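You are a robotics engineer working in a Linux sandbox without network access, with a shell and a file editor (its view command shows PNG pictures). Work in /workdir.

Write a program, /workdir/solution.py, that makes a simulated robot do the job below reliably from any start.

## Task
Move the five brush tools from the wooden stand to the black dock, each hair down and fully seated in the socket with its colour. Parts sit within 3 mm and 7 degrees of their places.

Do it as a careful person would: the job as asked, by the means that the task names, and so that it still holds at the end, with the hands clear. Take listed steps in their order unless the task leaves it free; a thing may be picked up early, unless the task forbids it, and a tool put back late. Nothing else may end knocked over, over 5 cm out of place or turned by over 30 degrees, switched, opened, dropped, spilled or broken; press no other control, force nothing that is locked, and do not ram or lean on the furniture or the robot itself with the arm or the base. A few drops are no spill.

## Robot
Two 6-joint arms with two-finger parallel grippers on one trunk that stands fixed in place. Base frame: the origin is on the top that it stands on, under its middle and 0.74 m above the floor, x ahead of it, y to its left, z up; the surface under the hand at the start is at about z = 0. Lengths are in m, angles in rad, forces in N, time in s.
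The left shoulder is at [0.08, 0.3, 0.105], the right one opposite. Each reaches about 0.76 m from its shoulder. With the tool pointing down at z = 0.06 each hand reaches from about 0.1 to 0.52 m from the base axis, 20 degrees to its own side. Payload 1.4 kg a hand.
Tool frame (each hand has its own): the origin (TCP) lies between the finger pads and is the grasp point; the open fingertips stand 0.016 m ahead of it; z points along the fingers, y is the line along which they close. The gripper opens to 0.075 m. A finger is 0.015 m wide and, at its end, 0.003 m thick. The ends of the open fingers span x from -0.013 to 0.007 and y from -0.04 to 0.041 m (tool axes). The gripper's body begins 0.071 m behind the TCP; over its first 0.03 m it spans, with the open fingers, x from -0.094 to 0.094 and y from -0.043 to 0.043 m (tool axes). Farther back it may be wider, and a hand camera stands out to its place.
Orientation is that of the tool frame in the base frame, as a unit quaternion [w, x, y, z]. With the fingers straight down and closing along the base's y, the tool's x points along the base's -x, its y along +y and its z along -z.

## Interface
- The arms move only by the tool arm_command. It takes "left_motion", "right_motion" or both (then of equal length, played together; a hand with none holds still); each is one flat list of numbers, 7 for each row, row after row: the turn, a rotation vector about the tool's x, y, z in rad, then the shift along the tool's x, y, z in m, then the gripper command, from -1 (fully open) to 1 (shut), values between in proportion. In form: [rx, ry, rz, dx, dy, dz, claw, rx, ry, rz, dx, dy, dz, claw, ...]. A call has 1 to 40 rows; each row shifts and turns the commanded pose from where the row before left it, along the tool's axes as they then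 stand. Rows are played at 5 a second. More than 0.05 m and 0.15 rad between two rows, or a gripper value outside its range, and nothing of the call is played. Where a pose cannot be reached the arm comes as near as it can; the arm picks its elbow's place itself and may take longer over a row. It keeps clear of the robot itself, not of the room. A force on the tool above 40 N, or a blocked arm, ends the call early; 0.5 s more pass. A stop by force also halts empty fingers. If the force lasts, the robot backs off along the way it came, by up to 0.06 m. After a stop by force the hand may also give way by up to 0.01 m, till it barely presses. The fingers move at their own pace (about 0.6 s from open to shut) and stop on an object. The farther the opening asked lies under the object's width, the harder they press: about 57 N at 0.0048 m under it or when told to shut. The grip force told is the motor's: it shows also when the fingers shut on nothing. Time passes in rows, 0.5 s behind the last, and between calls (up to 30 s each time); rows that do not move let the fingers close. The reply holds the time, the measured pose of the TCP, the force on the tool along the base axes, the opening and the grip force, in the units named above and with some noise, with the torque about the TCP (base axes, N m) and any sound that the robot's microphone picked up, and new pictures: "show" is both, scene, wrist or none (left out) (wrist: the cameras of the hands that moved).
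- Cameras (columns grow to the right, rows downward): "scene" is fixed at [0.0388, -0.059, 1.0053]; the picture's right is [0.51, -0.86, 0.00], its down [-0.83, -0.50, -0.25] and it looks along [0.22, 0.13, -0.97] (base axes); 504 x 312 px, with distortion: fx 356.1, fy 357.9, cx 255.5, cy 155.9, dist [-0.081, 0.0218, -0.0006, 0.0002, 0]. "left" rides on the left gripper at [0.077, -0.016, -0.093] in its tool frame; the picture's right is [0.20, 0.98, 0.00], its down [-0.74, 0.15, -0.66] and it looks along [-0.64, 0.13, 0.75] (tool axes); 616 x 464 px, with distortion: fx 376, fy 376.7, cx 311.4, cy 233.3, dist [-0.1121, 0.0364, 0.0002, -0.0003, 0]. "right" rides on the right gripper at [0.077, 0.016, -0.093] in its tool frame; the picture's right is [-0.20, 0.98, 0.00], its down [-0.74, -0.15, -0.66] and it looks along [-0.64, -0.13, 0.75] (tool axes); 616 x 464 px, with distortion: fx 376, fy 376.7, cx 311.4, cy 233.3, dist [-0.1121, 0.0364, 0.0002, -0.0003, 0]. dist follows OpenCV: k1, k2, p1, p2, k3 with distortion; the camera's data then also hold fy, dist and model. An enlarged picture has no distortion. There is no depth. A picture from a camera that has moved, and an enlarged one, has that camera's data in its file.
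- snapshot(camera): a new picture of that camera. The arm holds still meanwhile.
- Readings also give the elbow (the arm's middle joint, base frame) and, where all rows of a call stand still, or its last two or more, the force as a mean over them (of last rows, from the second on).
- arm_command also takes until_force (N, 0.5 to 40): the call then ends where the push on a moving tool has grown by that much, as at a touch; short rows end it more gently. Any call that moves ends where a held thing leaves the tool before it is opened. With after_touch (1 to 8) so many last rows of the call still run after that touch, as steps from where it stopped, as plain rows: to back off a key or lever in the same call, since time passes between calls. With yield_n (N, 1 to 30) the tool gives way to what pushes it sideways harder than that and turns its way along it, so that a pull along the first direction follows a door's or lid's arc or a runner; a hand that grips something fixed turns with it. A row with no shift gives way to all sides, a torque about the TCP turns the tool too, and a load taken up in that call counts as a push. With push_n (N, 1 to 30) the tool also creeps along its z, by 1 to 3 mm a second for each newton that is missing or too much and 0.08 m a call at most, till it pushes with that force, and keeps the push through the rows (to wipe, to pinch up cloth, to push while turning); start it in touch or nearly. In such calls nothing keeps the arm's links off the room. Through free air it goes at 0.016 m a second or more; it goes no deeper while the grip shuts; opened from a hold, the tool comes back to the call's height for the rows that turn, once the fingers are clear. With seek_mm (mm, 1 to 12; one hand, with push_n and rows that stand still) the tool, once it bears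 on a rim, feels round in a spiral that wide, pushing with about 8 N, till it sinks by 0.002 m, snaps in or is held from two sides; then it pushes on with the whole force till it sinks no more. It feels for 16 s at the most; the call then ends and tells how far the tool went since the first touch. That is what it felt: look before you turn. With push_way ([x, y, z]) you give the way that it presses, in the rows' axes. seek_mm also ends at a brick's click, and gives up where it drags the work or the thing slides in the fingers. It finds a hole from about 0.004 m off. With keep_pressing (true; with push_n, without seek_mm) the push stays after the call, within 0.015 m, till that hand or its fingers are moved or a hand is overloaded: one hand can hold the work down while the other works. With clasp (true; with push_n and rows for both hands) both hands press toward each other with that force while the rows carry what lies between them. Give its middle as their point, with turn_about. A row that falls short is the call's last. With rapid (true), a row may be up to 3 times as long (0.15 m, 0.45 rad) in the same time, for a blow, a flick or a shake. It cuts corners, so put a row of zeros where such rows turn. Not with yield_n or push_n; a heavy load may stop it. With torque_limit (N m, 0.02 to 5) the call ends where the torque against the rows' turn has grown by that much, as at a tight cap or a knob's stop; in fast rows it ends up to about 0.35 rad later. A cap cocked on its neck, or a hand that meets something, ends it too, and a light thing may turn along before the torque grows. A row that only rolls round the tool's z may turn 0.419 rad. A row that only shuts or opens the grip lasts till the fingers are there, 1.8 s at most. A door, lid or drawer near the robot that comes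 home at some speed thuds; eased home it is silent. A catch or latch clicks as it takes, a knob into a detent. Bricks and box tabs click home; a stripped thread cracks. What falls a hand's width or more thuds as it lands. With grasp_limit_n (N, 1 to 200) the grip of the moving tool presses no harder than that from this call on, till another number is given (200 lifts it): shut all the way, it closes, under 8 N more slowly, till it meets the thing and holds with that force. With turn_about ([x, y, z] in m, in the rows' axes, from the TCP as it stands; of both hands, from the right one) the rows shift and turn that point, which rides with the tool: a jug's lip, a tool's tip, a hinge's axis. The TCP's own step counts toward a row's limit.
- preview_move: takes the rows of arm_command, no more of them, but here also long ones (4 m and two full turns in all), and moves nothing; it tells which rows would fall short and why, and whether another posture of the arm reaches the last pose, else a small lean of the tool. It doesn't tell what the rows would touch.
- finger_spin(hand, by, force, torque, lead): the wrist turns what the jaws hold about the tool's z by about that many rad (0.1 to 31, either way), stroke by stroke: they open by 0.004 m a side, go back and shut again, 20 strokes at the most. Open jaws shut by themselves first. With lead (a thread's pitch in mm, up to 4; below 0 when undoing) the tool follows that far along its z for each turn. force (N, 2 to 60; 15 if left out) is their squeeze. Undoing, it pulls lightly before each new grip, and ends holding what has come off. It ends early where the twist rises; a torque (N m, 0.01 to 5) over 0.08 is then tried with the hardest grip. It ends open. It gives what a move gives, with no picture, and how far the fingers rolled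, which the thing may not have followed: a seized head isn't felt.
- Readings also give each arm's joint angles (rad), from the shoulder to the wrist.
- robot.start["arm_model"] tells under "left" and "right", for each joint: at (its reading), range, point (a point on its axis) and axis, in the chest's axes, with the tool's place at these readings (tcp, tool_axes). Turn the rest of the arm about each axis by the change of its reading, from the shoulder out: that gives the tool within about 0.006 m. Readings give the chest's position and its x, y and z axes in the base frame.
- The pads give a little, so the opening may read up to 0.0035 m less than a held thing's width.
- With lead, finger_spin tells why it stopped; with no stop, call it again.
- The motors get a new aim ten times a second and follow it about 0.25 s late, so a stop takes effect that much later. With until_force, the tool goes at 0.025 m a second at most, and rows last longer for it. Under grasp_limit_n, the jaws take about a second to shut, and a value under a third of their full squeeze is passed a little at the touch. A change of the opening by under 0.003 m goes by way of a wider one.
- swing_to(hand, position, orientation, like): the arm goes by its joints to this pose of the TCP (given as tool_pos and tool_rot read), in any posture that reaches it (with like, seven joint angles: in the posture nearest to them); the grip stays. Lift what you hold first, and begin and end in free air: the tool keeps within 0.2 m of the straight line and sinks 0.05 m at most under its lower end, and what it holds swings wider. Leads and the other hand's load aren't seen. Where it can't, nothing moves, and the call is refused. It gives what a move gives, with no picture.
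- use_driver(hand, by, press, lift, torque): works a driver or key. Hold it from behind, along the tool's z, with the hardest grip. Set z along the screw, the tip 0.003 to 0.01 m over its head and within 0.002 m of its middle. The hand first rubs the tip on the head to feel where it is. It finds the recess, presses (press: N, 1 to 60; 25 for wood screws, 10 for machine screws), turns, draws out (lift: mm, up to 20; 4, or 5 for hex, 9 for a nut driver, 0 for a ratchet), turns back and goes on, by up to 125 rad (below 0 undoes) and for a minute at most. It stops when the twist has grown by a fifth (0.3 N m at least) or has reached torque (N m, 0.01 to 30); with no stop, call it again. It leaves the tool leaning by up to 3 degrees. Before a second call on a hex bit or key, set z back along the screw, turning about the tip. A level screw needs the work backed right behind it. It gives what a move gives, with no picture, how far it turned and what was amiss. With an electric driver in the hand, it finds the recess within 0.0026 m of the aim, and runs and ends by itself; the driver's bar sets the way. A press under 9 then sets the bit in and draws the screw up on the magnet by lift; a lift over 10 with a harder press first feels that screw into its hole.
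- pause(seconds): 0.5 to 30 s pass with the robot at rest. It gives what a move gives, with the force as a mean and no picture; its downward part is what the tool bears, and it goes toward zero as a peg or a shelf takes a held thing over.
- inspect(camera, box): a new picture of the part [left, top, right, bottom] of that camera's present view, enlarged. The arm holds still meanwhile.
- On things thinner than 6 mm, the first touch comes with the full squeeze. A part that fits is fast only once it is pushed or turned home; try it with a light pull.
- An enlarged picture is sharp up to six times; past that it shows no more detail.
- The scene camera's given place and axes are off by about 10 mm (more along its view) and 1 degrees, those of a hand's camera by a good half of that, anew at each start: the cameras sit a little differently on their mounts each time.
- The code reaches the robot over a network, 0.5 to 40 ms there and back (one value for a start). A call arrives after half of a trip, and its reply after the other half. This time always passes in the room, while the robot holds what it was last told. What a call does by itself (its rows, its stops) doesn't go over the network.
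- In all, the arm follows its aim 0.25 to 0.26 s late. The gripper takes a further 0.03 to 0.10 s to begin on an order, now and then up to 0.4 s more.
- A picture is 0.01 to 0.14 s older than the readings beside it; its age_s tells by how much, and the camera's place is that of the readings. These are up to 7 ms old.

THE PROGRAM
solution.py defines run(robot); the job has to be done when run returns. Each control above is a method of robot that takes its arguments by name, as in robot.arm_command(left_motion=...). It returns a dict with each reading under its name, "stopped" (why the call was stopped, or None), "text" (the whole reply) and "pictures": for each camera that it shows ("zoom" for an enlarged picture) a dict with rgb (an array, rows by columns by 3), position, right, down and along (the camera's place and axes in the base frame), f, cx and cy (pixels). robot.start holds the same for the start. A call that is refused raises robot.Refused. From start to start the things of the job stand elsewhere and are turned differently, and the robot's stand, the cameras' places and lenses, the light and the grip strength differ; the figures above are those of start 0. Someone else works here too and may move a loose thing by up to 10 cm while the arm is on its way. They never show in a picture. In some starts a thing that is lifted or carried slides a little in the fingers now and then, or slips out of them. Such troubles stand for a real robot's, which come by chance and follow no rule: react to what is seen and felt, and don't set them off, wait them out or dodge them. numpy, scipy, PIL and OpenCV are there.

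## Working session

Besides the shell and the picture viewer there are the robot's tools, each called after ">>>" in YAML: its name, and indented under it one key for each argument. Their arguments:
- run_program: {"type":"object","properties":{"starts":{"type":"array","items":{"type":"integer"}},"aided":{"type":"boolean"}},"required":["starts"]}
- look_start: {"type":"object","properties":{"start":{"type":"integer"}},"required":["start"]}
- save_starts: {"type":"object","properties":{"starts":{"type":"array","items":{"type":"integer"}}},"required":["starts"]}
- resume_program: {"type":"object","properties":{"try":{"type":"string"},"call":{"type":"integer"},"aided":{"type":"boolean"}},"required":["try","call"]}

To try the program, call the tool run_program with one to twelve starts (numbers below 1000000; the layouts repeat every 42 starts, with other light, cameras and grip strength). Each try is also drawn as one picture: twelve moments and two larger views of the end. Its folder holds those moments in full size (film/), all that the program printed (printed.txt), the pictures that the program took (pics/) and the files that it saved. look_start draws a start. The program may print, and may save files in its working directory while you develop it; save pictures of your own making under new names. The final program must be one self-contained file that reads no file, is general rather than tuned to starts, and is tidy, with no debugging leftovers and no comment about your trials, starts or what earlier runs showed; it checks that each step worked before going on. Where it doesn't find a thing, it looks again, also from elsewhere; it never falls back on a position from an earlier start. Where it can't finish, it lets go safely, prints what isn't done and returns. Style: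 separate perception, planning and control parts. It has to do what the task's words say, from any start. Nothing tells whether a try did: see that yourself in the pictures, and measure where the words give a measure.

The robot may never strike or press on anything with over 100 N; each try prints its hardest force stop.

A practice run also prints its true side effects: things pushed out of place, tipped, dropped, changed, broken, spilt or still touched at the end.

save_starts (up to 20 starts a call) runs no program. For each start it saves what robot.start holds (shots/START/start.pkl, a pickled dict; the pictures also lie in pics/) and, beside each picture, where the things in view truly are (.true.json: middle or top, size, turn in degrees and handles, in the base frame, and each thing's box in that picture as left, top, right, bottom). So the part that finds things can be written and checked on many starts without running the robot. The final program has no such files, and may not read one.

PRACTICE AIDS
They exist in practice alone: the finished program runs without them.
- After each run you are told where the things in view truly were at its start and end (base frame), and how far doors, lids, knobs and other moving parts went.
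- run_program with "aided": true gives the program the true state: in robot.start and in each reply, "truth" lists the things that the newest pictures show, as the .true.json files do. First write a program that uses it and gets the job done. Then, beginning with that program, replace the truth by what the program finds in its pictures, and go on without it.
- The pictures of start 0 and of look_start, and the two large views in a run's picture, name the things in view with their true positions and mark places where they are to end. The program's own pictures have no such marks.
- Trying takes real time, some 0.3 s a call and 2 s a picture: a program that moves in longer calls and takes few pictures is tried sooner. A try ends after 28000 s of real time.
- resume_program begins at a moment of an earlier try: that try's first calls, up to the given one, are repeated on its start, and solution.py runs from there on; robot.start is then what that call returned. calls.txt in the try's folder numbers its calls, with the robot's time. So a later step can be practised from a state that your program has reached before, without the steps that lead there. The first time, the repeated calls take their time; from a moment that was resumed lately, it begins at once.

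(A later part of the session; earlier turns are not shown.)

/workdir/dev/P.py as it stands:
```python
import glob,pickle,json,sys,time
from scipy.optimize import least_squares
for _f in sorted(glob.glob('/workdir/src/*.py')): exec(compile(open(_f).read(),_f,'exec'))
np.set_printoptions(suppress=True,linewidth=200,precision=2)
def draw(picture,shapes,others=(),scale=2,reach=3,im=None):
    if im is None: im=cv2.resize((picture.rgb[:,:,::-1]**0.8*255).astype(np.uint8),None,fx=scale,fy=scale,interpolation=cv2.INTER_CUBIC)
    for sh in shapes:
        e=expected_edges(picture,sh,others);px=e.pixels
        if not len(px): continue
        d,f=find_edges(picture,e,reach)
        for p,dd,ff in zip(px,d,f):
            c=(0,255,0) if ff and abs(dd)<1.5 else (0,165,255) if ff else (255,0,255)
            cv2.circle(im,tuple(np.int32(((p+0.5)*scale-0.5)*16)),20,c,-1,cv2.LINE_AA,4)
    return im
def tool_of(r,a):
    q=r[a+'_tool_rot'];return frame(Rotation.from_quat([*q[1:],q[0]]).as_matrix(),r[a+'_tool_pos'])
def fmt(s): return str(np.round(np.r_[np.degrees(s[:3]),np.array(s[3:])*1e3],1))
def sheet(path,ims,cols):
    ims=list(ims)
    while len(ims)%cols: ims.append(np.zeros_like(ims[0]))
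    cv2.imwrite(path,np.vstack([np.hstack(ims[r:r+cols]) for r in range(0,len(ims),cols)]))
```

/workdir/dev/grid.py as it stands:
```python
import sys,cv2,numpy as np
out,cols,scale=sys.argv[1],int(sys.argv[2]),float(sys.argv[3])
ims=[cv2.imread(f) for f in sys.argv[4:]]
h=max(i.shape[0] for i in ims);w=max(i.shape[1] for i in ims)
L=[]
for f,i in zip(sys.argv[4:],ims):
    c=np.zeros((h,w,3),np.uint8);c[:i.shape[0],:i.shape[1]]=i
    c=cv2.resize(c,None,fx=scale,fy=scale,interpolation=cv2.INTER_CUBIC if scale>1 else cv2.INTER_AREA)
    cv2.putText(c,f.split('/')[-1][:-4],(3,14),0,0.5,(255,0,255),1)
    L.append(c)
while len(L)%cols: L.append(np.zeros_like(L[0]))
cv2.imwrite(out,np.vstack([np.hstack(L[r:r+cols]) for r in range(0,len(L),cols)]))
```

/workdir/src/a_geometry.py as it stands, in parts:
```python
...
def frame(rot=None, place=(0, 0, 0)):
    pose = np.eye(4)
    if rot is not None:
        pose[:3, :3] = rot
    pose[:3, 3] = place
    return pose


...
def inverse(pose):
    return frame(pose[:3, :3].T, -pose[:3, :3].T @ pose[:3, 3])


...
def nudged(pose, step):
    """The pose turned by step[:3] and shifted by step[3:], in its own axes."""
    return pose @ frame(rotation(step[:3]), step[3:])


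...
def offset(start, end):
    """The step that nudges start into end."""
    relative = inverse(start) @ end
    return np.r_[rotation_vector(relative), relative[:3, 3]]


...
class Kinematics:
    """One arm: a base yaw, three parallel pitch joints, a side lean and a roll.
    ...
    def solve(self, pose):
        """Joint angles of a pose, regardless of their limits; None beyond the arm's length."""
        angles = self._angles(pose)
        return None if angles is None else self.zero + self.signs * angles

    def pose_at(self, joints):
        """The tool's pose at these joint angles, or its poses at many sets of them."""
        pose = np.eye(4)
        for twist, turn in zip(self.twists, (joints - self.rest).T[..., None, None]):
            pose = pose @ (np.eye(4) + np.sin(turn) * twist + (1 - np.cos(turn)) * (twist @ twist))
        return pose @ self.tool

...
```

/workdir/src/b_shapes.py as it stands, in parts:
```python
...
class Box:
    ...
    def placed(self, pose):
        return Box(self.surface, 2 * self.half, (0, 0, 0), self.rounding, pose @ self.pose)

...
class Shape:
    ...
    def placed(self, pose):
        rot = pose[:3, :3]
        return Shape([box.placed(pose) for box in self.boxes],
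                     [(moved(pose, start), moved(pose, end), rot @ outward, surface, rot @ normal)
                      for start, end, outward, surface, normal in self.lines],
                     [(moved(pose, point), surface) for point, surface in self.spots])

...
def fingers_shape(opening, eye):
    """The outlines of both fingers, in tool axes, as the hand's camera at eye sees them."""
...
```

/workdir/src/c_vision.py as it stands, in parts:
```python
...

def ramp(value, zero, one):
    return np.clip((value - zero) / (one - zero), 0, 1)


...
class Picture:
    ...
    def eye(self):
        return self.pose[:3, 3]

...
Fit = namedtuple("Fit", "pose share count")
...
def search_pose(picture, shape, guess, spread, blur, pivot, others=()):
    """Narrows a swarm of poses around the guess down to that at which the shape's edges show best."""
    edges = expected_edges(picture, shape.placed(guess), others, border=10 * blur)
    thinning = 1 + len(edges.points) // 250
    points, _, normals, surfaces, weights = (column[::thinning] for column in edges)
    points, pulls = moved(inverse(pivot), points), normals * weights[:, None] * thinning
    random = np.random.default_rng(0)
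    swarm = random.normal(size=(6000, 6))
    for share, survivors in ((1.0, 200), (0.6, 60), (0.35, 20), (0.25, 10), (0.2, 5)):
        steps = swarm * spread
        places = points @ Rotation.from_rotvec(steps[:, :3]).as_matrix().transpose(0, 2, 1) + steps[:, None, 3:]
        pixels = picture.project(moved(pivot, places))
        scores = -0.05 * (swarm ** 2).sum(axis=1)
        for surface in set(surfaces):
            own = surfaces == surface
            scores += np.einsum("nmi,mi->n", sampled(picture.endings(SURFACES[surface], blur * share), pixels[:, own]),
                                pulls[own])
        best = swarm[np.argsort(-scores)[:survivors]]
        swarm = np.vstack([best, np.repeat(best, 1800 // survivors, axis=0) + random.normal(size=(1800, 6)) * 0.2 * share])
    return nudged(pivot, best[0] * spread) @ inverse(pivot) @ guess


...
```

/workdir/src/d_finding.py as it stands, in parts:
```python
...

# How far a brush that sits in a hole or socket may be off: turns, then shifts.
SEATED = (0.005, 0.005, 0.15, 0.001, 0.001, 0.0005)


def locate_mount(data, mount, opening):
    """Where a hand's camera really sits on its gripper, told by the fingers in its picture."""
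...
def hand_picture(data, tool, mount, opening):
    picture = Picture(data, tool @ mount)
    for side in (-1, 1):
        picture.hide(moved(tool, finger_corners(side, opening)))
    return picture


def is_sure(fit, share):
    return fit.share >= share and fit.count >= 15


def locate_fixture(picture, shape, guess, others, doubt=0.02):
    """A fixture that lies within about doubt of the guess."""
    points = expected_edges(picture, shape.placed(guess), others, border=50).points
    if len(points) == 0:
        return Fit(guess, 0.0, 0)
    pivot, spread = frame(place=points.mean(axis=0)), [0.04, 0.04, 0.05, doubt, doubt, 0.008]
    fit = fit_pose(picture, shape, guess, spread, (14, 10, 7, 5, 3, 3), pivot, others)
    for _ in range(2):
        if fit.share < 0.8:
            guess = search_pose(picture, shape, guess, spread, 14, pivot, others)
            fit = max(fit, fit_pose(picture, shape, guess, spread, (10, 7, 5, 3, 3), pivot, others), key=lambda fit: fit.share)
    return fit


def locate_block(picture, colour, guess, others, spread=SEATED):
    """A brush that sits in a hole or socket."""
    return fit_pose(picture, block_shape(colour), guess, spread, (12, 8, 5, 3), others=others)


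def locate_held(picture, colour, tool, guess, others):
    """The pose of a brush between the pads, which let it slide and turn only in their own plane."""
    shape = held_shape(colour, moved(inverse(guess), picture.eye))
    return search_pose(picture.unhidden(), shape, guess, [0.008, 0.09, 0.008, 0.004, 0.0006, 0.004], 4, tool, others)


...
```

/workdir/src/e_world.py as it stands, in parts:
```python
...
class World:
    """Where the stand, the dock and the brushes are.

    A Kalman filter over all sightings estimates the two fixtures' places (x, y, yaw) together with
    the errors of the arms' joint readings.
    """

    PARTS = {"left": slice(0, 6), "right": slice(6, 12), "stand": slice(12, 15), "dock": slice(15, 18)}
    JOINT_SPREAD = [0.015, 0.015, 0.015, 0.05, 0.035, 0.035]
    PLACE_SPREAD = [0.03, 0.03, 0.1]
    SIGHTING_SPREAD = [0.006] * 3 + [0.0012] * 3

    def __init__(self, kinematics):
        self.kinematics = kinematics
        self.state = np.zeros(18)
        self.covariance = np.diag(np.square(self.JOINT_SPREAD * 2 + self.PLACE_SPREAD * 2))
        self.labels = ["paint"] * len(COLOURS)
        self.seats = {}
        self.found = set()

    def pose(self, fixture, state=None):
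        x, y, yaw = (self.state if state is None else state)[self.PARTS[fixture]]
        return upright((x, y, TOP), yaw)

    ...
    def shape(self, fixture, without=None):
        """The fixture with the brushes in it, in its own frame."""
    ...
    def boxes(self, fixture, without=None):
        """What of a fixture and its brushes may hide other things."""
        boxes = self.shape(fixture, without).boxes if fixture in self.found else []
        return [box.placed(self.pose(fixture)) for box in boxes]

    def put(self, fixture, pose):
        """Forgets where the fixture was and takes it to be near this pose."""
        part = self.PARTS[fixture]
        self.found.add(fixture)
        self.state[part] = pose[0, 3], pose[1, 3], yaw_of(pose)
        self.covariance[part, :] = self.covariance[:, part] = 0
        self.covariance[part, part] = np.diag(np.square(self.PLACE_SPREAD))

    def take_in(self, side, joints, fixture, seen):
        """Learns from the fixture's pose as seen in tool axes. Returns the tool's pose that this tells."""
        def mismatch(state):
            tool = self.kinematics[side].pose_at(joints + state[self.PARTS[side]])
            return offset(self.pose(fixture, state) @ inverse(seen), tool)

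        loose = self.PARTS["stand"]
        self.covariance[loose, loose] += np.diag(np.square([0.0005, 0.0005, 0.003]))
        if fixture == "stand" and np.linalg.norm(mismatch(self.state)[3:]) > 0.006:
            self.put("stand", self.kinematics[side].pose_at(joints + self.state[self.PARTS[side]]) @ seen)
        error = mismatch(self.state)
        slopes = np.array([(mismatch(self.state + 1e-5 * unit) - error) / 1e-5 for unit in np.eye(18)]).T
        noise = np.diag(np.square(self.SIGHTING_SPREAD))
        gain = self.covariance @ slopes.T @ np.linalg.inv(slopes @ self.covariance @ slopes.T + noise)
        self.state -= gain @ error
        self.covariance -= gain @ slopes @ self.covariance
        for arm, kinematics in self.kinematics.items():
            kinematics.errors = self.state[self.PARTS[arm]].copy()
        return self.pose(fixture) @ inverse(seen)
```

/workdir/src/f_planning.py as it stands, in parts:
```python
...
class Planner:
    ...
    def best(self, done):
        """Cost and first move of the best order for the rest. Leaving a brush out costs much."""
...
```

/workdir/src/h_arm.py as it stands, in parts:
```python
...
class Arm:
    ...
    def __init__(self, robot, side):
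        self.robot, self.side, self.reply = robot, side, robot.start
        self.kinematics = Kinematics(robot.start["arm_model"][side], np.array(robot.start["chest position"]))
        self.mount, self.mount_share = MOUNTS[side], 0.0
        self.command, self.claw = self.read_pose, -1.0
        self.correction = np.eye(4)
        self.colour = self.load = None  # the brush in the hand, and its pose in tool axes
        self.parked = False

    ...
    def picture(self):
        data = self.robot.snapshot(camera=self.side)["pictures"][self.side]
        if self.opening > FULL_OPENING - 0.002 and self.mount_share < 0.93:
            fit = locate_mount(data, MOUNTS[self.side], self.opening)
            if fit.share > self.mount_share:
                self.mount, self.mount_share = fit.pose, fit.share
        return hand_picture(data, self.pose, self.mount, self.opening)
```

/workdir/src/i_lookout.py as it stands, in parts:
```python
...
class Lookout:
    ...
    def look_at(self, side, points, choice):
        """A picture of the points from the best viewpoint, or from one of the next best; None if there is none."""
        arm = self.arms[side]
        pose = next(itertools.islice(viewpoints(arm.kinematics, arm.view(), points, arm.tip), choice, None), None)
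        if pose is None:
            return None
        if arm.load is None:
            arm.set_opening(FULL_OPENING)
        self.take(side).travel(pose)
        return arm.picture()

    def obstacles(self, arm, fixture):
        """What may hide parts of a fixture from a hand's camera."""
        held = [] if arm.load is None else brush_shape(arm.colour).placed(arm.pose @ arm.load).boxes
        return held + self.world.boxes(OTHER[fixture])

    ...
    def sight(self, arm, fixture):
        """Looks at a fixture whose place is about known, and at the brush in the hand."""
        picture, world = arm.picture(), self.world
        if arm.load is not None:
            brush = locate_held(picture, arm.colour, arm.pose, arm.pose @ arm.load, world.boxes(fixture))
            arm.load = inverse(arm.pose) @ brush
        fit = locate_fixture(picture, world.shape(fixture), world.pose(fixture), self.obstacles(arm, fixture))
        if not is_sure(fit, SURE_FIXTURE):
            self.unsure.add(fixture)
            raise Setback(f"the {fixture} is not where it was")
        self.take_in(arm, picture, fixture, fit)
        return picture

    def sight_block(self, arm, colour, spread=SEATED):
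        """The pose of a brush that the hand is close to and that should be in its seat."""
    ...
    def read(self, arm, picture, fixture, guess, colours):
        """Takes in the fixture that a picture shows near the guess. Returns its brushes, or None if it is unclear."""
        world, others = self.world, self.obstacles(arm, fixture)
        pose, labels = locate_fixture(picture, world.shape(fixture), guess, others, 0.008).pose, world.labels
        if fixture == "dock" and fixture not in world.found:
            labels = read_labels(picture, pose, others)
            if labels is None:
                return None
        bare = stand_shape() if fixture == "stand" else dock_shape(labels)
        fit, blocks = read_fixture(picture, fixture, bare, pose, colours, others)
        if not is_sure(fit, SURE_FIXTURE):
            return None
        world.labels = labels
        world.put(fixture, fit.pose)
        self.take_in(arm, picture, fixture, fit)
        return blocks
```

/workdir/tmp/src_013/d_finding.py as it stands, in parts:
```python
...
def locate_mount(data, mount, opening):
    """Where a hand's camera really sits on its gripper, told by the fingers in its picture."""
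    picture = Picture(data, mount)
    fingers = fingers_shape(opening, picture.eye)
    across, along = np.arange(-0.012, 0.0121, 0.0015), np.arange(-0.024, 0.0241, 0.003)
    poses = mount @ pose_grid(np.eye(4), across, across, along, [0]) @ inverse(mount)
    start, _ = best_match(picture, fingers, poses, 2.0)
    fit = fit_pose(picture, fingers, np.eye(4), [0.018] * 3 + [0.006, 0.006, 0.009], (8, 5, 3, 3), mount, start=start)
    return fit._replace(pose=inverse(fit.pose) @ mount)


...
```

View /workdir/tmp/g.png

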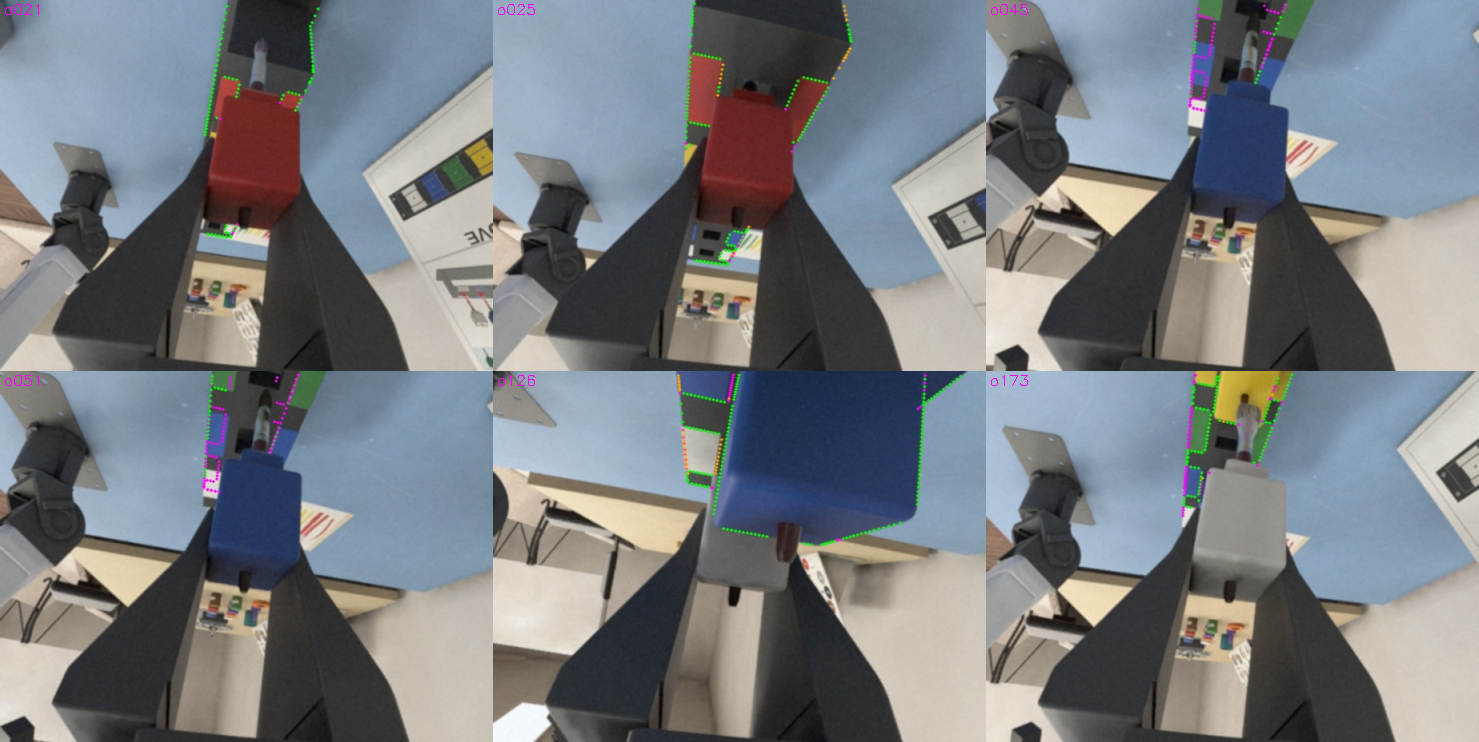

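```bash
cd /workdir; cp -r src tmp/src_014; cat dev/t7.py; cat dev/t4.py; grep -n "spread\|SEATED\|ASKEW" src/*.py | cut -c1-170
```

```text
from P import *
from multiprocessing import Pool
S=pickle.load(open('/workdir/tmp/held.pkl','rb'));SLIP=(52,53,55,56,57,58,63,64)
def one(k):
    s=S[k];rng=np.random.default_rng(k);p=Picture(s['data'],s['mount']);G=s['G'];T=s['tool']
    b=T@G;low=b[2,3]<0.13;others=[Box(None,(.06,.06,.012),(b[0,3],b[1,3],TOP-.006)).placed(inverse(T))] if low else []
    t0=time.time();f0=locate_held(p,s['c'],np.eye(4),G,others);out=[]
    d=lambda a,b:[abs(np.degrees(offset(np.eye(4),a@inverse(b))[1])),1e3*np.linalg.norm((moved(T@a,[0,0,-.012])-moved(T@b,[0,0,-.012]))[:2])]
    for _ in range(2):
        g=nudged(np.eye(4),np.r_[0,rng.uniform(-.17,.17),0,rng.uniform(-.004,.004),0,rng.uniform(-.007,.007)])@f0
        out.append(d(locate_held(p,s['c'],np.eye(4),g,others),f0))
    return k,low,d(f0,G),out,(time.time()-t0)/3
if __name__=='__main__':
    R=Pool(2).map(one,range(len(S)))
    for low in(0,1):
        a=np.array([r[2] for r in R if r[1]==low and r[0] not in SLIP]);b=np.array([x for r in R if r[1]==low for x in r[3]]);q=lambda v:np.percentile(v,[50,90,100])
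        print('  low' if low else '  high','vsG deg',q(a[:,0]),'mm',q(a[:,1]),'| pert deg',q(b[:,0]),'mm',q(b[:,1]),R[0][4])
from P import *
o=[]
for i in range(0,42,2):
    st=pickle.load(open(f'/workdir/shots/{i}/start.pkl','rb'))
    for a in MOUNTS:
        f=locate_mount(st['pictures'][a],MOUNTS[a],.075);e=offset(MOUNTS[a],f.pose);o.append([f.share,*np.degrees(e[:3]),*e[3:]*1e3])
o=np.array(o);print(o.mean(0),o.std(0),o.min(0),o.max(0))
src/c_vision.py:153:def fit_pose(picture, shape, guess, spread, reaches, pivot=None, others=(), start=None):
src/c_vision.py:156:    spread tells how far the guess may be off: turns about the pivot's axes, then shifts along them.
src/c_vision.py:159:    local, spread = inverse(pivot) @ guess, np.array(spread, float)
src/c_vision.py:172:            change = np.linalg.solve(slopes.T @ (weights[:, None] * slopes) + np.diag(spread ** -2),
src/c_vision.py:173:                                     slopes.T @ (weights * distances) - step / spread ** 2)
src/c_vision.py:179:def search_pose(picture, shape, guess, spread, blur, pivot, others=()):
src/c_vision.py:188:        steps = swarm * spread
src/c_vision.py:198:    return nudged(pivot, best[0] * spread) @ inverse(pivot) @ guess
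src/d_finding.py:4:SEATED = (0.005, 0.005, 0.15, 0.001, 0.001, 0.0005)
src/d_finding.py:10:    fingers, spread = fingers_shape(opening, picture.eye), [0.015] * 3 + [0.005, 0.005, 0.009]
src/d_finding.py:11:    start = search_pose(picture, fingers, np.eye(4), spread, 10, mount)
src/d_finding.py:12:    fit = fit_pose(picture, fingers, np.eye(4), spread, (6, 4, 3, 3), mount, start=start)
src/d_finding.py:32:    pivot, spread = frame(place=points.mean(axis=0)), [0.04, 0.04, 0.05, doubt, doubt, 0.008]
src/d_finding.py:33:    fit = fit_pose(picture, shape, guess, spread, (14, 10, 7, 5, 3, 3), pivot, others)
src/d_finding.py:36:            guess = search_pose(picture, shape, guess, spread, 14, pivot, others)
src/d_finding.py:37:            fit = max(fit, fit_pose(picture, shape, guess, spread, (10, 7, 5, 3, 3), pivot, others), key=lambda fit: fit.share)
src/d_finding.py:41:def locate_block(picture, colour, guess, others, spread=SEATED):
src/d_finding.py:43:    return fit_pose(picture, block_shape(colour), guess, spread, (12, 8, 5, 3), others=others)
src/d_finding.py:61:def read_blocks(picture, fixture, pose, colours, spread, others):
src/d_finding.py:72:        fits = [locate_block(picture, colour, places[index] @ upright((0, 0, 0), yaw), around + others, spread) for yaw in yaws]
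src/d_finding.py:81:    for spread in ((0.03, 0.03, 0.15, 0.004, 0.004, 0.003), SEATED):
src/d_finding.py:82:        blocks, shape = read_blocks(picture, fixture, pose, colours, spread, others), bare
src/i_lookout.py:60:    def sight_block(self, arm, colour, spread=SEATED):
src/i_lookout.py:64:        fit = locate_block(picture, colour, world.seat_pose(seat), world.boxes(seat.fixture, colour), spread)
src/j_job.py:5:ASKEW = (0.05, 0.05, 0.05, 0.001, 0.001, 0.006)
src/j_job.py:84:            block = self.lookout.sight_block(arm, colour, ASKEW)
```

```bash
cd /workdir; python3 - <<'E'
import re
def sub(f,a,b):
    s=open(f).read();assert s.count(a)==1,(f,a,s.count(a));open(f,'w').write(s.replace(a,b))
f='src/c_vision.py'
sub(f,'''def fit_pose(picture, shape, guess, spread, reaches, pivot=None, others=(), start=None):
    """Moves a shape from the guess, or from start, until its edges lie on those of the picture.

    spread tells how far the guess may be off: turns about the pivot's axes, then shifts along them.
    """
    pivot = guess if pivot is None else pivot
    local, spread = inverse(pivot) @ guess, np.array(spread, float)
''','''def covariance_of(*spreads):
    return np.diag(np.square(spreads))


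def fit_pose(picture, shape, guess, doubt, reaches, pivot=None, others=(), start=None):
    """Moves a shape from the guess, or from start, until its edges lie on those of the picture.

    doubt is the covariance of the guess: turns about the pivot's axes, then shifts along them.
    """
    pivot = guess if pivot is None else pivot
    local, stiffness = inverse(pivot) @ guess, np.linalg.inv(doubt)
''')
sub(f,'''            change = np.linalg.solve(slopes.T @ (weights[:, None] * slopes) + np.diag(spread ** -2),
                                     slopes.T @ (weights * distances) - step / spread ** 2)''','''            change = np.linalg.solve(slopes.T @ (weights[:, None] * slopes) + stiffness,
                                     slopes.T @ (weights * distances) - stiffness @ step)''')
sub(f,'def search_pose(picture, shape, guess, spread, blur, pivot, others=()):','def search_pose(picture, shape, guess, doubt, blur, pivot, others=()):')
sub(f,'''    random = np.random.default_rng(0)
''','''    random, spread = np.random.default_rng(0), np.linalg.cholesky(doubt)
''')
sub(f,'steps = swarm * spread','steps = swarm @ spread.T')
sub(f,'nudged(pivot, best[0] * spread)','nudged(pivot, spread @ best[0])')
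sub(f,'scores = -0.05 * (swarm','scores = -PRIOR * (swarm')
sub(f,'def ramp(','PRIOR=0.1\ndef ramp(')
f='src/d_finding.py'
sub(f,'''# How far a brush that sits in a hole or socket may be off: turns, then shifts.
SEATED = (0.005, 0.005, 0.15, 0.001, 0.001, 0.0005)
''','''# How far things may be off from where they are expected: turns, then shifts.
MOUNTED = covariance_of(0.015, 0.015, 0.015, 0.005, 0.005, 0.009)
SEATED = covariance_of(0.005, 0.005, 0.15, 0.001, 0.001, 0.0005)
ABOUT_SEATED = covariance_of(0.03, 0.03, 0.15, 0.004, 0.004, 0.003)
ASKEW = covariance_of(0.05, 0.05, 0.05, 0.001, 0.001, 0.006)
HELD = covariance_of(0.008, 0.09, 0.008, 0.004, 0.0006, 0.004)
SPOTTED = covariance_of(0.04, 0.04, 0.05, 0.008, 0.008, 0.008)
''')
sub(f,'''    fingers, spread = fingers_shape(opening, picture.eye), [0.015] * 3 + [0.005, 0.005, 0.009]
    start = search_pose(picture, fingers, np.eye(4), spread, 10, mount)
    fit = fit_pose(picture, fingers, np.eye(4), spread, (6, 4, 3, 3), mount, start=start)''','''    fingers = fingers_shape(opening, picture.eye)
    start = search_pose(picture, fingers, np.eye(4), MOUNTED, 10, mount)
    fit = fit_pose(picture, fingers, np.eye(4), MOUNTED, (6, 4, 3, 3), mount, start=start)''')
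s=open(f).read()
a=s.index('def locate_fixture');b=s.index('def locate_block')
s=s[:a]+'''def locate_fixture(picture, shape, guess, others, doubt=SPOTTED, pivot=None):
    """A fixture near the guess. Where its edges do not simply fall into place, they are searched for."""
    pivot = guess if pivot is None else pivot
    fit = fit_pose(picture, shape, guess, doubt, (14, 10, 7, 5, 3, 3), pivot, others)
    for widening in (1, 4):
        if fit.share < 0.8:
            start = search_pose(picture, shape, guess, doubt * widening, 12, pivot, others)
            fit = max(fit, fit_pose(picture, shape, guess, doubt, (7, 5, 3, 3), pivot, others, start), key=lambda fit: fit.share)
    return fit


'''+s[b:]
open(f,'w').write(s)
sub(f,'def locate_block(picture, colour, guess, others, spread=SEATED):','def locate_block(picture, colour, guess, others, doubt):')
sub(f,'guess, spread, (12, 8, 5, 3)','guess, doubt, (12, 8, 5, 3)')
sub(f,'[0.008, 0.09, 0.008, 0.004, 0.0006, 0.004]','HELD')
sub(f,'pose, colours, spread, others):','pose, colours, doubt, others):')
sub(f,'around + others, spread)','around + others, doubt)')
sub(f,'for spread in ((0.03, 0.03, 0.15, 0.004, 0.004, 0.003), SEATED):','for doubt in (ABOUT_SEATED, SEATED):')
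sub(f,'pose, colours, spread, others), bare','pose, colours, doubt, others), bare')
sub('src/j_job.py','ASKEW = (0.05, 0.05, 0.05, 0.001, 0.001, 0.006)\n','')
f='src/i_lookout.py'
sub(f,'def sight_block(self, arm, colour, spread=SEATED):','def sight_block(self, arm, colour, doubt=SEATED):')
sub(f,'world.boxes(seat.fixture, colour), spread)','world.boxes(seat.fixture, colour), doubt)')
sub(f,'''        fit = locate_fixture(picture, world.shape(fixture), world.pose(fixture), self.obstacles(arm, fixture))
''','''        fit = locate_fixture(picture, world.shape(fixture), world.pose(fixture), self.obstacles(arm, fixture),
                             world.doubt(arm.side, arm.joints, fixture), arm.pose)
''')
sub(f,'guess, others, 0.008).pose','guess, others).pose')
sub(f,'''        world.put(fixture, fit.pose)
''','''        if fixture not in world.found:
            world.put(fixture, fit.pose)
''')
f='src/e_world.py'
s=open(f).read()
a=s.index('    def take_in')
s=s[:a]+'''    def tool_from(self, side, joints, fixture, state):
        """The pose of a tool in a fixture's frame."""
        return inverse(self.pose(fixture, state)) @ self.kinematics[side].pose_at(joints + state[self.PARTS[side]])

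    def slopes(self, *sighting):
        tool = self.tool_from(*sighting, self.state)
        return np.array([offset(tool, self.tool_from(*sighting, self.state + 1e-5 * unit)) for unit in np.eye(18)]).T / 1e-5

    def doubt(self, *sighting):
        """The covariance, in tool axes, of where an arm at its joint readings should see a fixture."""
        slopes = self.slopes(*sighting)
        return slopes @ self.covariance @ slopes.T + self.PLAY

    def take_in(self, side, joints, fixture, seen):
        """Learns from the fixture's pose as seen in tool axes. Returns the tool's pose that this tells."""
        sighting, loose = (side, joints, fixture), self.PARTS["stand"]
        error = offset(self.tool_from(*sighting, self.state), inverse(seen))
        if fixture == "stand" and error @ np.linalg.solve(self.doubt(*sighting), error) > self.SURPRISE:
            self.put("stand", self.kinematics[side].pose_at(joints + self.state[self.PARTS[side]]) @ seen)
            error = offset(self.tool_from(*sighting, self.state), inverse(seen))
        slopes = self.slopes(*sighting)
        gain = self.covariance @ slopes.T @ np.linalg.inv(self.doubt(*sighting))
        self.state += gain @ error
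        self.covariance -= gain @ slopes @ self.covariance
        self.covariance[loose, loose] += self.CREEP
        for arm, kinematics in self.kinematics.items():
            kinematics.errors = self.state[self.PARTS[arm]].copy()
        return self.pose(fixture) @ inverse(seen)
'''
open(f,'w').write(s)
sub(f,'''    SIGHTING_SPREAD = [0.006] * 3 + [0.0012] * 3
''','''    PLAY = covariance_of(0.009, 0.009, 0.009, 0.002, 0.002, 0.002)  # what the joints' errors leave unexplained
    CREEP = covariance_of(0.0005, 0.0005, 0.003)  # how far the loose stand may shift between two sightings
    SURPRISE = 20
''')
sub(f,'np.diag(np.square(self.JOINT_SPREAD * 2 + self.PLACE_SPREAD * 2))','covariance_of(*self.JOINT_SPREAD * 2, *self.PLACE_SPREAD * 2)')
sub(f,'np.diag(np.square(self.PLACE_SPREAD))','covariance_of(*self.PLACE_SPREAD)')
E
cat > dev/replay.py <<'E'
"""Re-runs the sightings of a recorded run through the present EKF and fits."""
from P import *
import P
def load(run):
    R=pickle.load(open(f'/workdir/runs/{run}/rec.pkl','rb'));F=pickle.load(open(f'/workdir/runs/{run}/fix.pkl','rb'));return R,F
def replay(run,show=True):
    R,F=load(run);st=R[0][2];K={a:Kinematics(st['arm_model'][a],np.array(st['chest position'])) for a in MOUNTS};w=World(K)
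    last={};calls={};M={a:(MOUNTS[a],0) for a in MOUNTS};corr={};rows=[];ims=[]
    for f in F: calls.setdefault(f[0],[]).append(f)
    rep=st
    for n,(name,k,r) in enumerate(R):
        if name!='snapshot': rep=r;continue
        a=k['camera'];data=r['pictures'][a];op=rep[a+'_opening']
        if op>0.073 and M[a][1]<0.93:
            f=locate_mount(data,MOUNTS[a],op)
            if f.share>M[a][1]: M[a]=f.pose,f.share
        if n not in calls: continue
        _,cam,hid,shape,guess,others,fit,*_=calls[n][-1];survey=len(calls[n])>1
        fx='stand' if shape.boxes[0].surface=='wood' else 'dock';j=K[a].solve(tool_of(rep,a));tool=K[a].pose_at(j+K[a].errors)
        p=hand_picture(data,tool,M[a][0],op);T=p.pose@inverse(cam);others=[b.placed(T) for b in others]
        if survey:
            f=Fit(T@fit[0],*fit[1:])
            if fx not in w.found: w.put(fx,f.pose)
        else: f=locate_fixture(p,shape,w.pose(fx),others,w.doubt(a,j,fx),tool)
        e=offset(w.tool_from(a,j,fx,w.state),inverse(f.pose)@tool);S=w.doubt(a,j,fx);m=e@np.linalg.solve(S,e)
        if show: print(n,a[0],fx,'S' if survey else ' ','%.2f %d (was %.2f)'%(f.share,f.count,fit[1]),fmt(e),'m %.0f'%m,'dock',np.round(w.state[15:17],4)*1e3 if survey else '')
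        rows.append((n,survey,fx,f.share,f.count,m,*e))
        if f.share<0.7: cv2.imwrite('/workdir/tmp/r%03d.jpg'%n,draw(p,[shape.placed(f.pose)],others,1.0))
        if is_sure(f,0.5): w.take_in(a,j,fx,inverse(tool)@f.pose)
    if show: print(np.degrees(w.state[:12]))
    return rows
if __name__=='__main__':
    for r in sys.argv[1:]: replay(r)
E
cd dev; rm -f ../tmp/r???.jpg; time python3 replay.py 014_start4
```

```text
5 l stand S 0.94 323 (was 0.94) [  3.5  -0.3   1.9   6.9   6.5 -11.4] m 2 dock [0. 0.]
10 r dock S 0.94 360 (was 0.94) [-1.2  1.4 -1.4  3.8 -4.9 -8.2] m 1 dock [275.  -88.5]
13 l stand   0.91 440 (was 0.91) [ 0.1  0.3 -0.1 -0.3  0.6  1.2] m 1 dock 
16 l stand   0.87 314 (was 0.88) [ 0.   0.3  0.2 -0.4 -0.9  0.7] m 0 dock 
21 l dock   0.92 91 (was 0.92) [ -0.7   0.8  -1.5   7.  -10.4   0.2] m 4 dock 
25 l dock   0.81 138 (was 0.79) [-0.   0.9  0.1  2.  -1.2  2.1] m 4 dock 
35 l dock   0.83 266 (was 0.83) [-0.1  0.6  0.   1.8 -0.3  1.2] m 2 dock 
37 l stand   0.82 238 (was 0.84) [ 0.3 -0.3  0.1 -1.1 -0.5  1.1] m 1 dock 
40 l stand   0.82 311 (was 0.68) [ 0.2 -0.2  0.  -0.2 -0.5  0.6] m 0 dock 
45 l dock   0.35 104 (was 0.47) [-0.1  0.7 -0.   3.4 -0.3  0.9] m 4 dock 
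48 r dock S 0.90 354 (was 0.90) [-0.1  0.2 -1.3 -1.2  0.2 -1.8] m 4 dock [290.7 -88.6]
51 l dock   0.38 117 (was 0.42) [-0.   0.7  0.1  2.9 -0.6  0.9] m 3 dock 
54 r dock S 0.89 351 (was 0.89) [-0.   0.1  0.2 -0.8  0.8 -0.8] m 0 dock [290.9 -87.8]
57 l stand   0.92 130 (was 0.91) [ 0.3 -0.3  0.  -0.3 -1.  -1.2] m 1 dock 
60 l stand   0.96 112 (was 0.96) [ 0.1 -0.1 -0.2 -0.8 -0.8 -1. ] m 1 dock 
65 l stand   0.96 196 (was 0.97) [-0.  -0.1 -0.1 -0.9 -0.6 -0.6] m 0 dock 
67 l stand   0.85 263 (was 0.81) [ 0.4 -0.  -0.3 -0.1 -1.  -0.4] m 1 dock 
70 l stand   0.92 245 (was 0.92) [ 0.3  0.1 -0.2 -0.  -0.1 -1.4] m 1 dock 
76 l dock   0.93 359 (was 0.93) [-0.4 -0.1  0.6  1.1  0.6  2. ] m 3 dock 
80 l dock   0.89 399 (was 0.88) [-0.5 -0.1  0.5  1.2  0.3  1.9] m 3 dock 
87 l dock   0.84 424 (was 0.83) [-0.5  0.   0.3  0.4  0.2  1.6] m 2 dock 
89 l stand   0.88 305 (was 0.88) [ 0.3 -0.4 -0.3  0.8  0.3 -0.1] m 1 dock 
92 l stand   0.71 188 (was 0.70) [ 0.3 -0.2 -0.1  0.4 -0.6 -0.3] m 1 dock 
98 l dock   0.83 309 (was 0.87) [-0.2 -0.1  0.8  2.4 -0.2  2. ] m 4 dock 
102 l dock   0.89 393 (was 0.89) [-0.6 -0.3  0.6  2.2 -0.7  2.4] m 5 dock 
109 l dock   0.90 390 (was 0.91) [-0.5 -0.3  0.5  0.9 -0.3  1.9] m 3 dock 
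111 l stand   0.99 162 (was 0.99) [ 0.4 -0.5 -0.2  0.2 -0.1  0.5] m 2 dock 
114 l stand   1.00 190 (was 1.00) [ 0.6 -0.2 -0.3  0.  -0.8  0.8] m 2 dock 
120 l dock   0.67 43 (was 0.67) [ 0.1  0.3  0.   1.6 -0.6 -1.5] m 2 dock 
126 l dock   0.43 166 (was 0.43) [-0.1  0.4  0.1  2.1 -0.4 -0.9] m 2 dock 
130 r dock S 0.87 371 (was 0.87) [ 0.1 -0.  -1.1 -0.2 -0.5 -1.1] m 4 dock [291.6 -88.8]
133 l dock   0.99 35 (was 0.97) [ 0.2  0.2 -0.1  1.3 -1.4  0.4] m 1 dock 
140 l dock   0.43 159 (was 0.47) [-0.2  0.3  0.1  1.3 -1.4 -0.8] m 2 dock 
144 r dock S 0.86 368 (was 0.86) [-0.   0.  -0.6 -0.3 -0.2 -1. ] m 1 dock [291.6 -88.8]
147 l stand   0.96 99 (was 0.99) [ 0.2 -0.3 -0.1 -0.2 -3.2 -3.1] m 4 dock 
152 l stand   0.91 66 (was 0.92) [ 0.1  0.  -0.  -1.  -1.5 -1.1] m 1 dock 
161 l stand   0.97 170 (was 0.97) [-0.1 -0.  -0.1 -0.8 -1.3 -0.9] m 1 dock 
163 l stand   0.93 145 (was 0.93) [-0.3 -0.1 -0.1 -1.5 -1.5 -1.6] m 2 dock 
167 l stand   0.96 139 (was 0.94) [ 0.1  0.  -0.2 -1.7  1.  -1.4] m 1 dock 
173 l dock   0.35 72 (was 0.55) [-0.5 -0.4 -0.1 -3.4  1.1 -1.3] m 5 dock 
176 r dock S 0.87 369 (was 0.87) [ 0.1 -0.  -0.6 -0.1 -0.2 -0.8] m 1 dock [291.6 -88.7]
179 l stand   1.00 96 (was 1.00) [ 0.  -0.   0.2 -0.   0.4 -1. ] m 0 dock 
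183 l stand   1.00 93 (was 1.00) [ 0.  -0.   0.1 -0.   0.2 -1. ] m 0 dock 
190 l stand   1.00 170 (was 0.99) [ 0.1  0.  -0.2 -0.7  1.1 -0.8] m 1 dock 
192 l stand   0.86 186 (was 0.85) [ 0.1 -0.1 -0.3  0.4 -0.9 -1.9] m 1 dock 
197 l stand   0.88 165 (was 0.90) [-0.1  0.1 -0.2  0.2 -1.2 -1.7] m 1 dock 
205 l dock   0.96 494 (was 0.96) [-0.6 -0.2  0.5  0.9  0.   1.9] m 3 dock 
208 l dock   0.85 374 (was 0.86) [-0.6 -0.1  0.3  0.4  0.6  2.2] m 3 dock 
216 l dock   0.88 425 (was 0.89) [-0.4 -0.2  0.2  0.1  0.   0.8] m 1 dock 
219 r dock   0.64 202 (was 0.69) [ 0.9 -0.1  1.2 -2.5 -0.3 -0.5] m 4 dock 
222 r dock   0.51 261 (was 0.52) [ 0.6  0.6  1.1 -0.8  2.3 -2. ] m 8 dock 
225 r dock S 0.83 342 (was 0.83) [ 1.7  1.2  1.2  2.3  1.4 -2.3] m 14 dock [292.2 -88.2]
227 r dock   0.96 519 (was 0.96) [ 0.5  0.1  0.3  1.6  1.6 -0.1] m 2 dock 
230 r dock   0.90 482 (was 0.89) [0.5 0.  0.4 0.4 0.9 0.1] m 2 dock 
239 l stand   0.98 184 (was 0.98) [ 0.2 -0.3  0.1 -0.2  3.6  0.3] m 2 dock 
242 l stand   0.98 211 (was 0.98) [ 0.2 -0.3 -0.1 -0.4  1.8 -0.4] m 1 dock 
248 l dock   0.95 482 (was 0.95) [-0.3 -0.2  0.5  1.   0.3  1.3] m 2 dock 
251 l dock   0.86 371 (was 0.87) [-0.6 -0.2  0.3  0.4  0.6  1.9] m 3 dock 
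259 l dock   0.88 433 (was 0.90) [-0.4 -0.1  0.4  0.8 -0.2  0.9] m 1 dock 
261 l stand S 1.00 216 (was 1.00) [-0.3  0.5 -0.4  1.6  0.3  1.5] m 3 dock [292.4 -87.6]
264 l stand S 1.00 171 (was 1.00) [-1.3 -0.4 -1.   2.1 -2.3  2.1] m 12 dock [292.3 -87.5]
266 l stand S 0.97 215 (was 0.97) [ 1.5  0.2 -0.4 -0.8  1.3 -4.5] m 13 dock [292.1 -87.4]
269 r dock S 0.95 288 (was 0.95) [ 0.6 -0.   0.7  0.9  0.2  0.6] m 3 dock [292.2 -87.6]
272 r dock S 0.91 426 (was 0.91) [-0.3  1.1 -0.1 -3.   2.5 -1.4] m 9 dock [292.2 -87.6]
[-0.11  0.61 -0.62 -2.71  1.5  -0.53 -0.42  0.16 -0.29 -3.26 -0.7   0.91]
real	0m27.301s
user	0m24.875s
sys	0m1.557s
```

```bash
cd /workdir; ls tmp/r???.jpg; python3 dev/grid.py tmp/g.png 3 0.85 tmp/r{045,120,126,173,219,222}.jpg
```

```text
tmp/r045.jpg
tmp/r051.jpg
tmp/r120.jpg
tmp/r126.jpg
tmp/r140.jpg
tmp/r173.jpg
tmp/r219.jpg
tmp/r222.jpg
```

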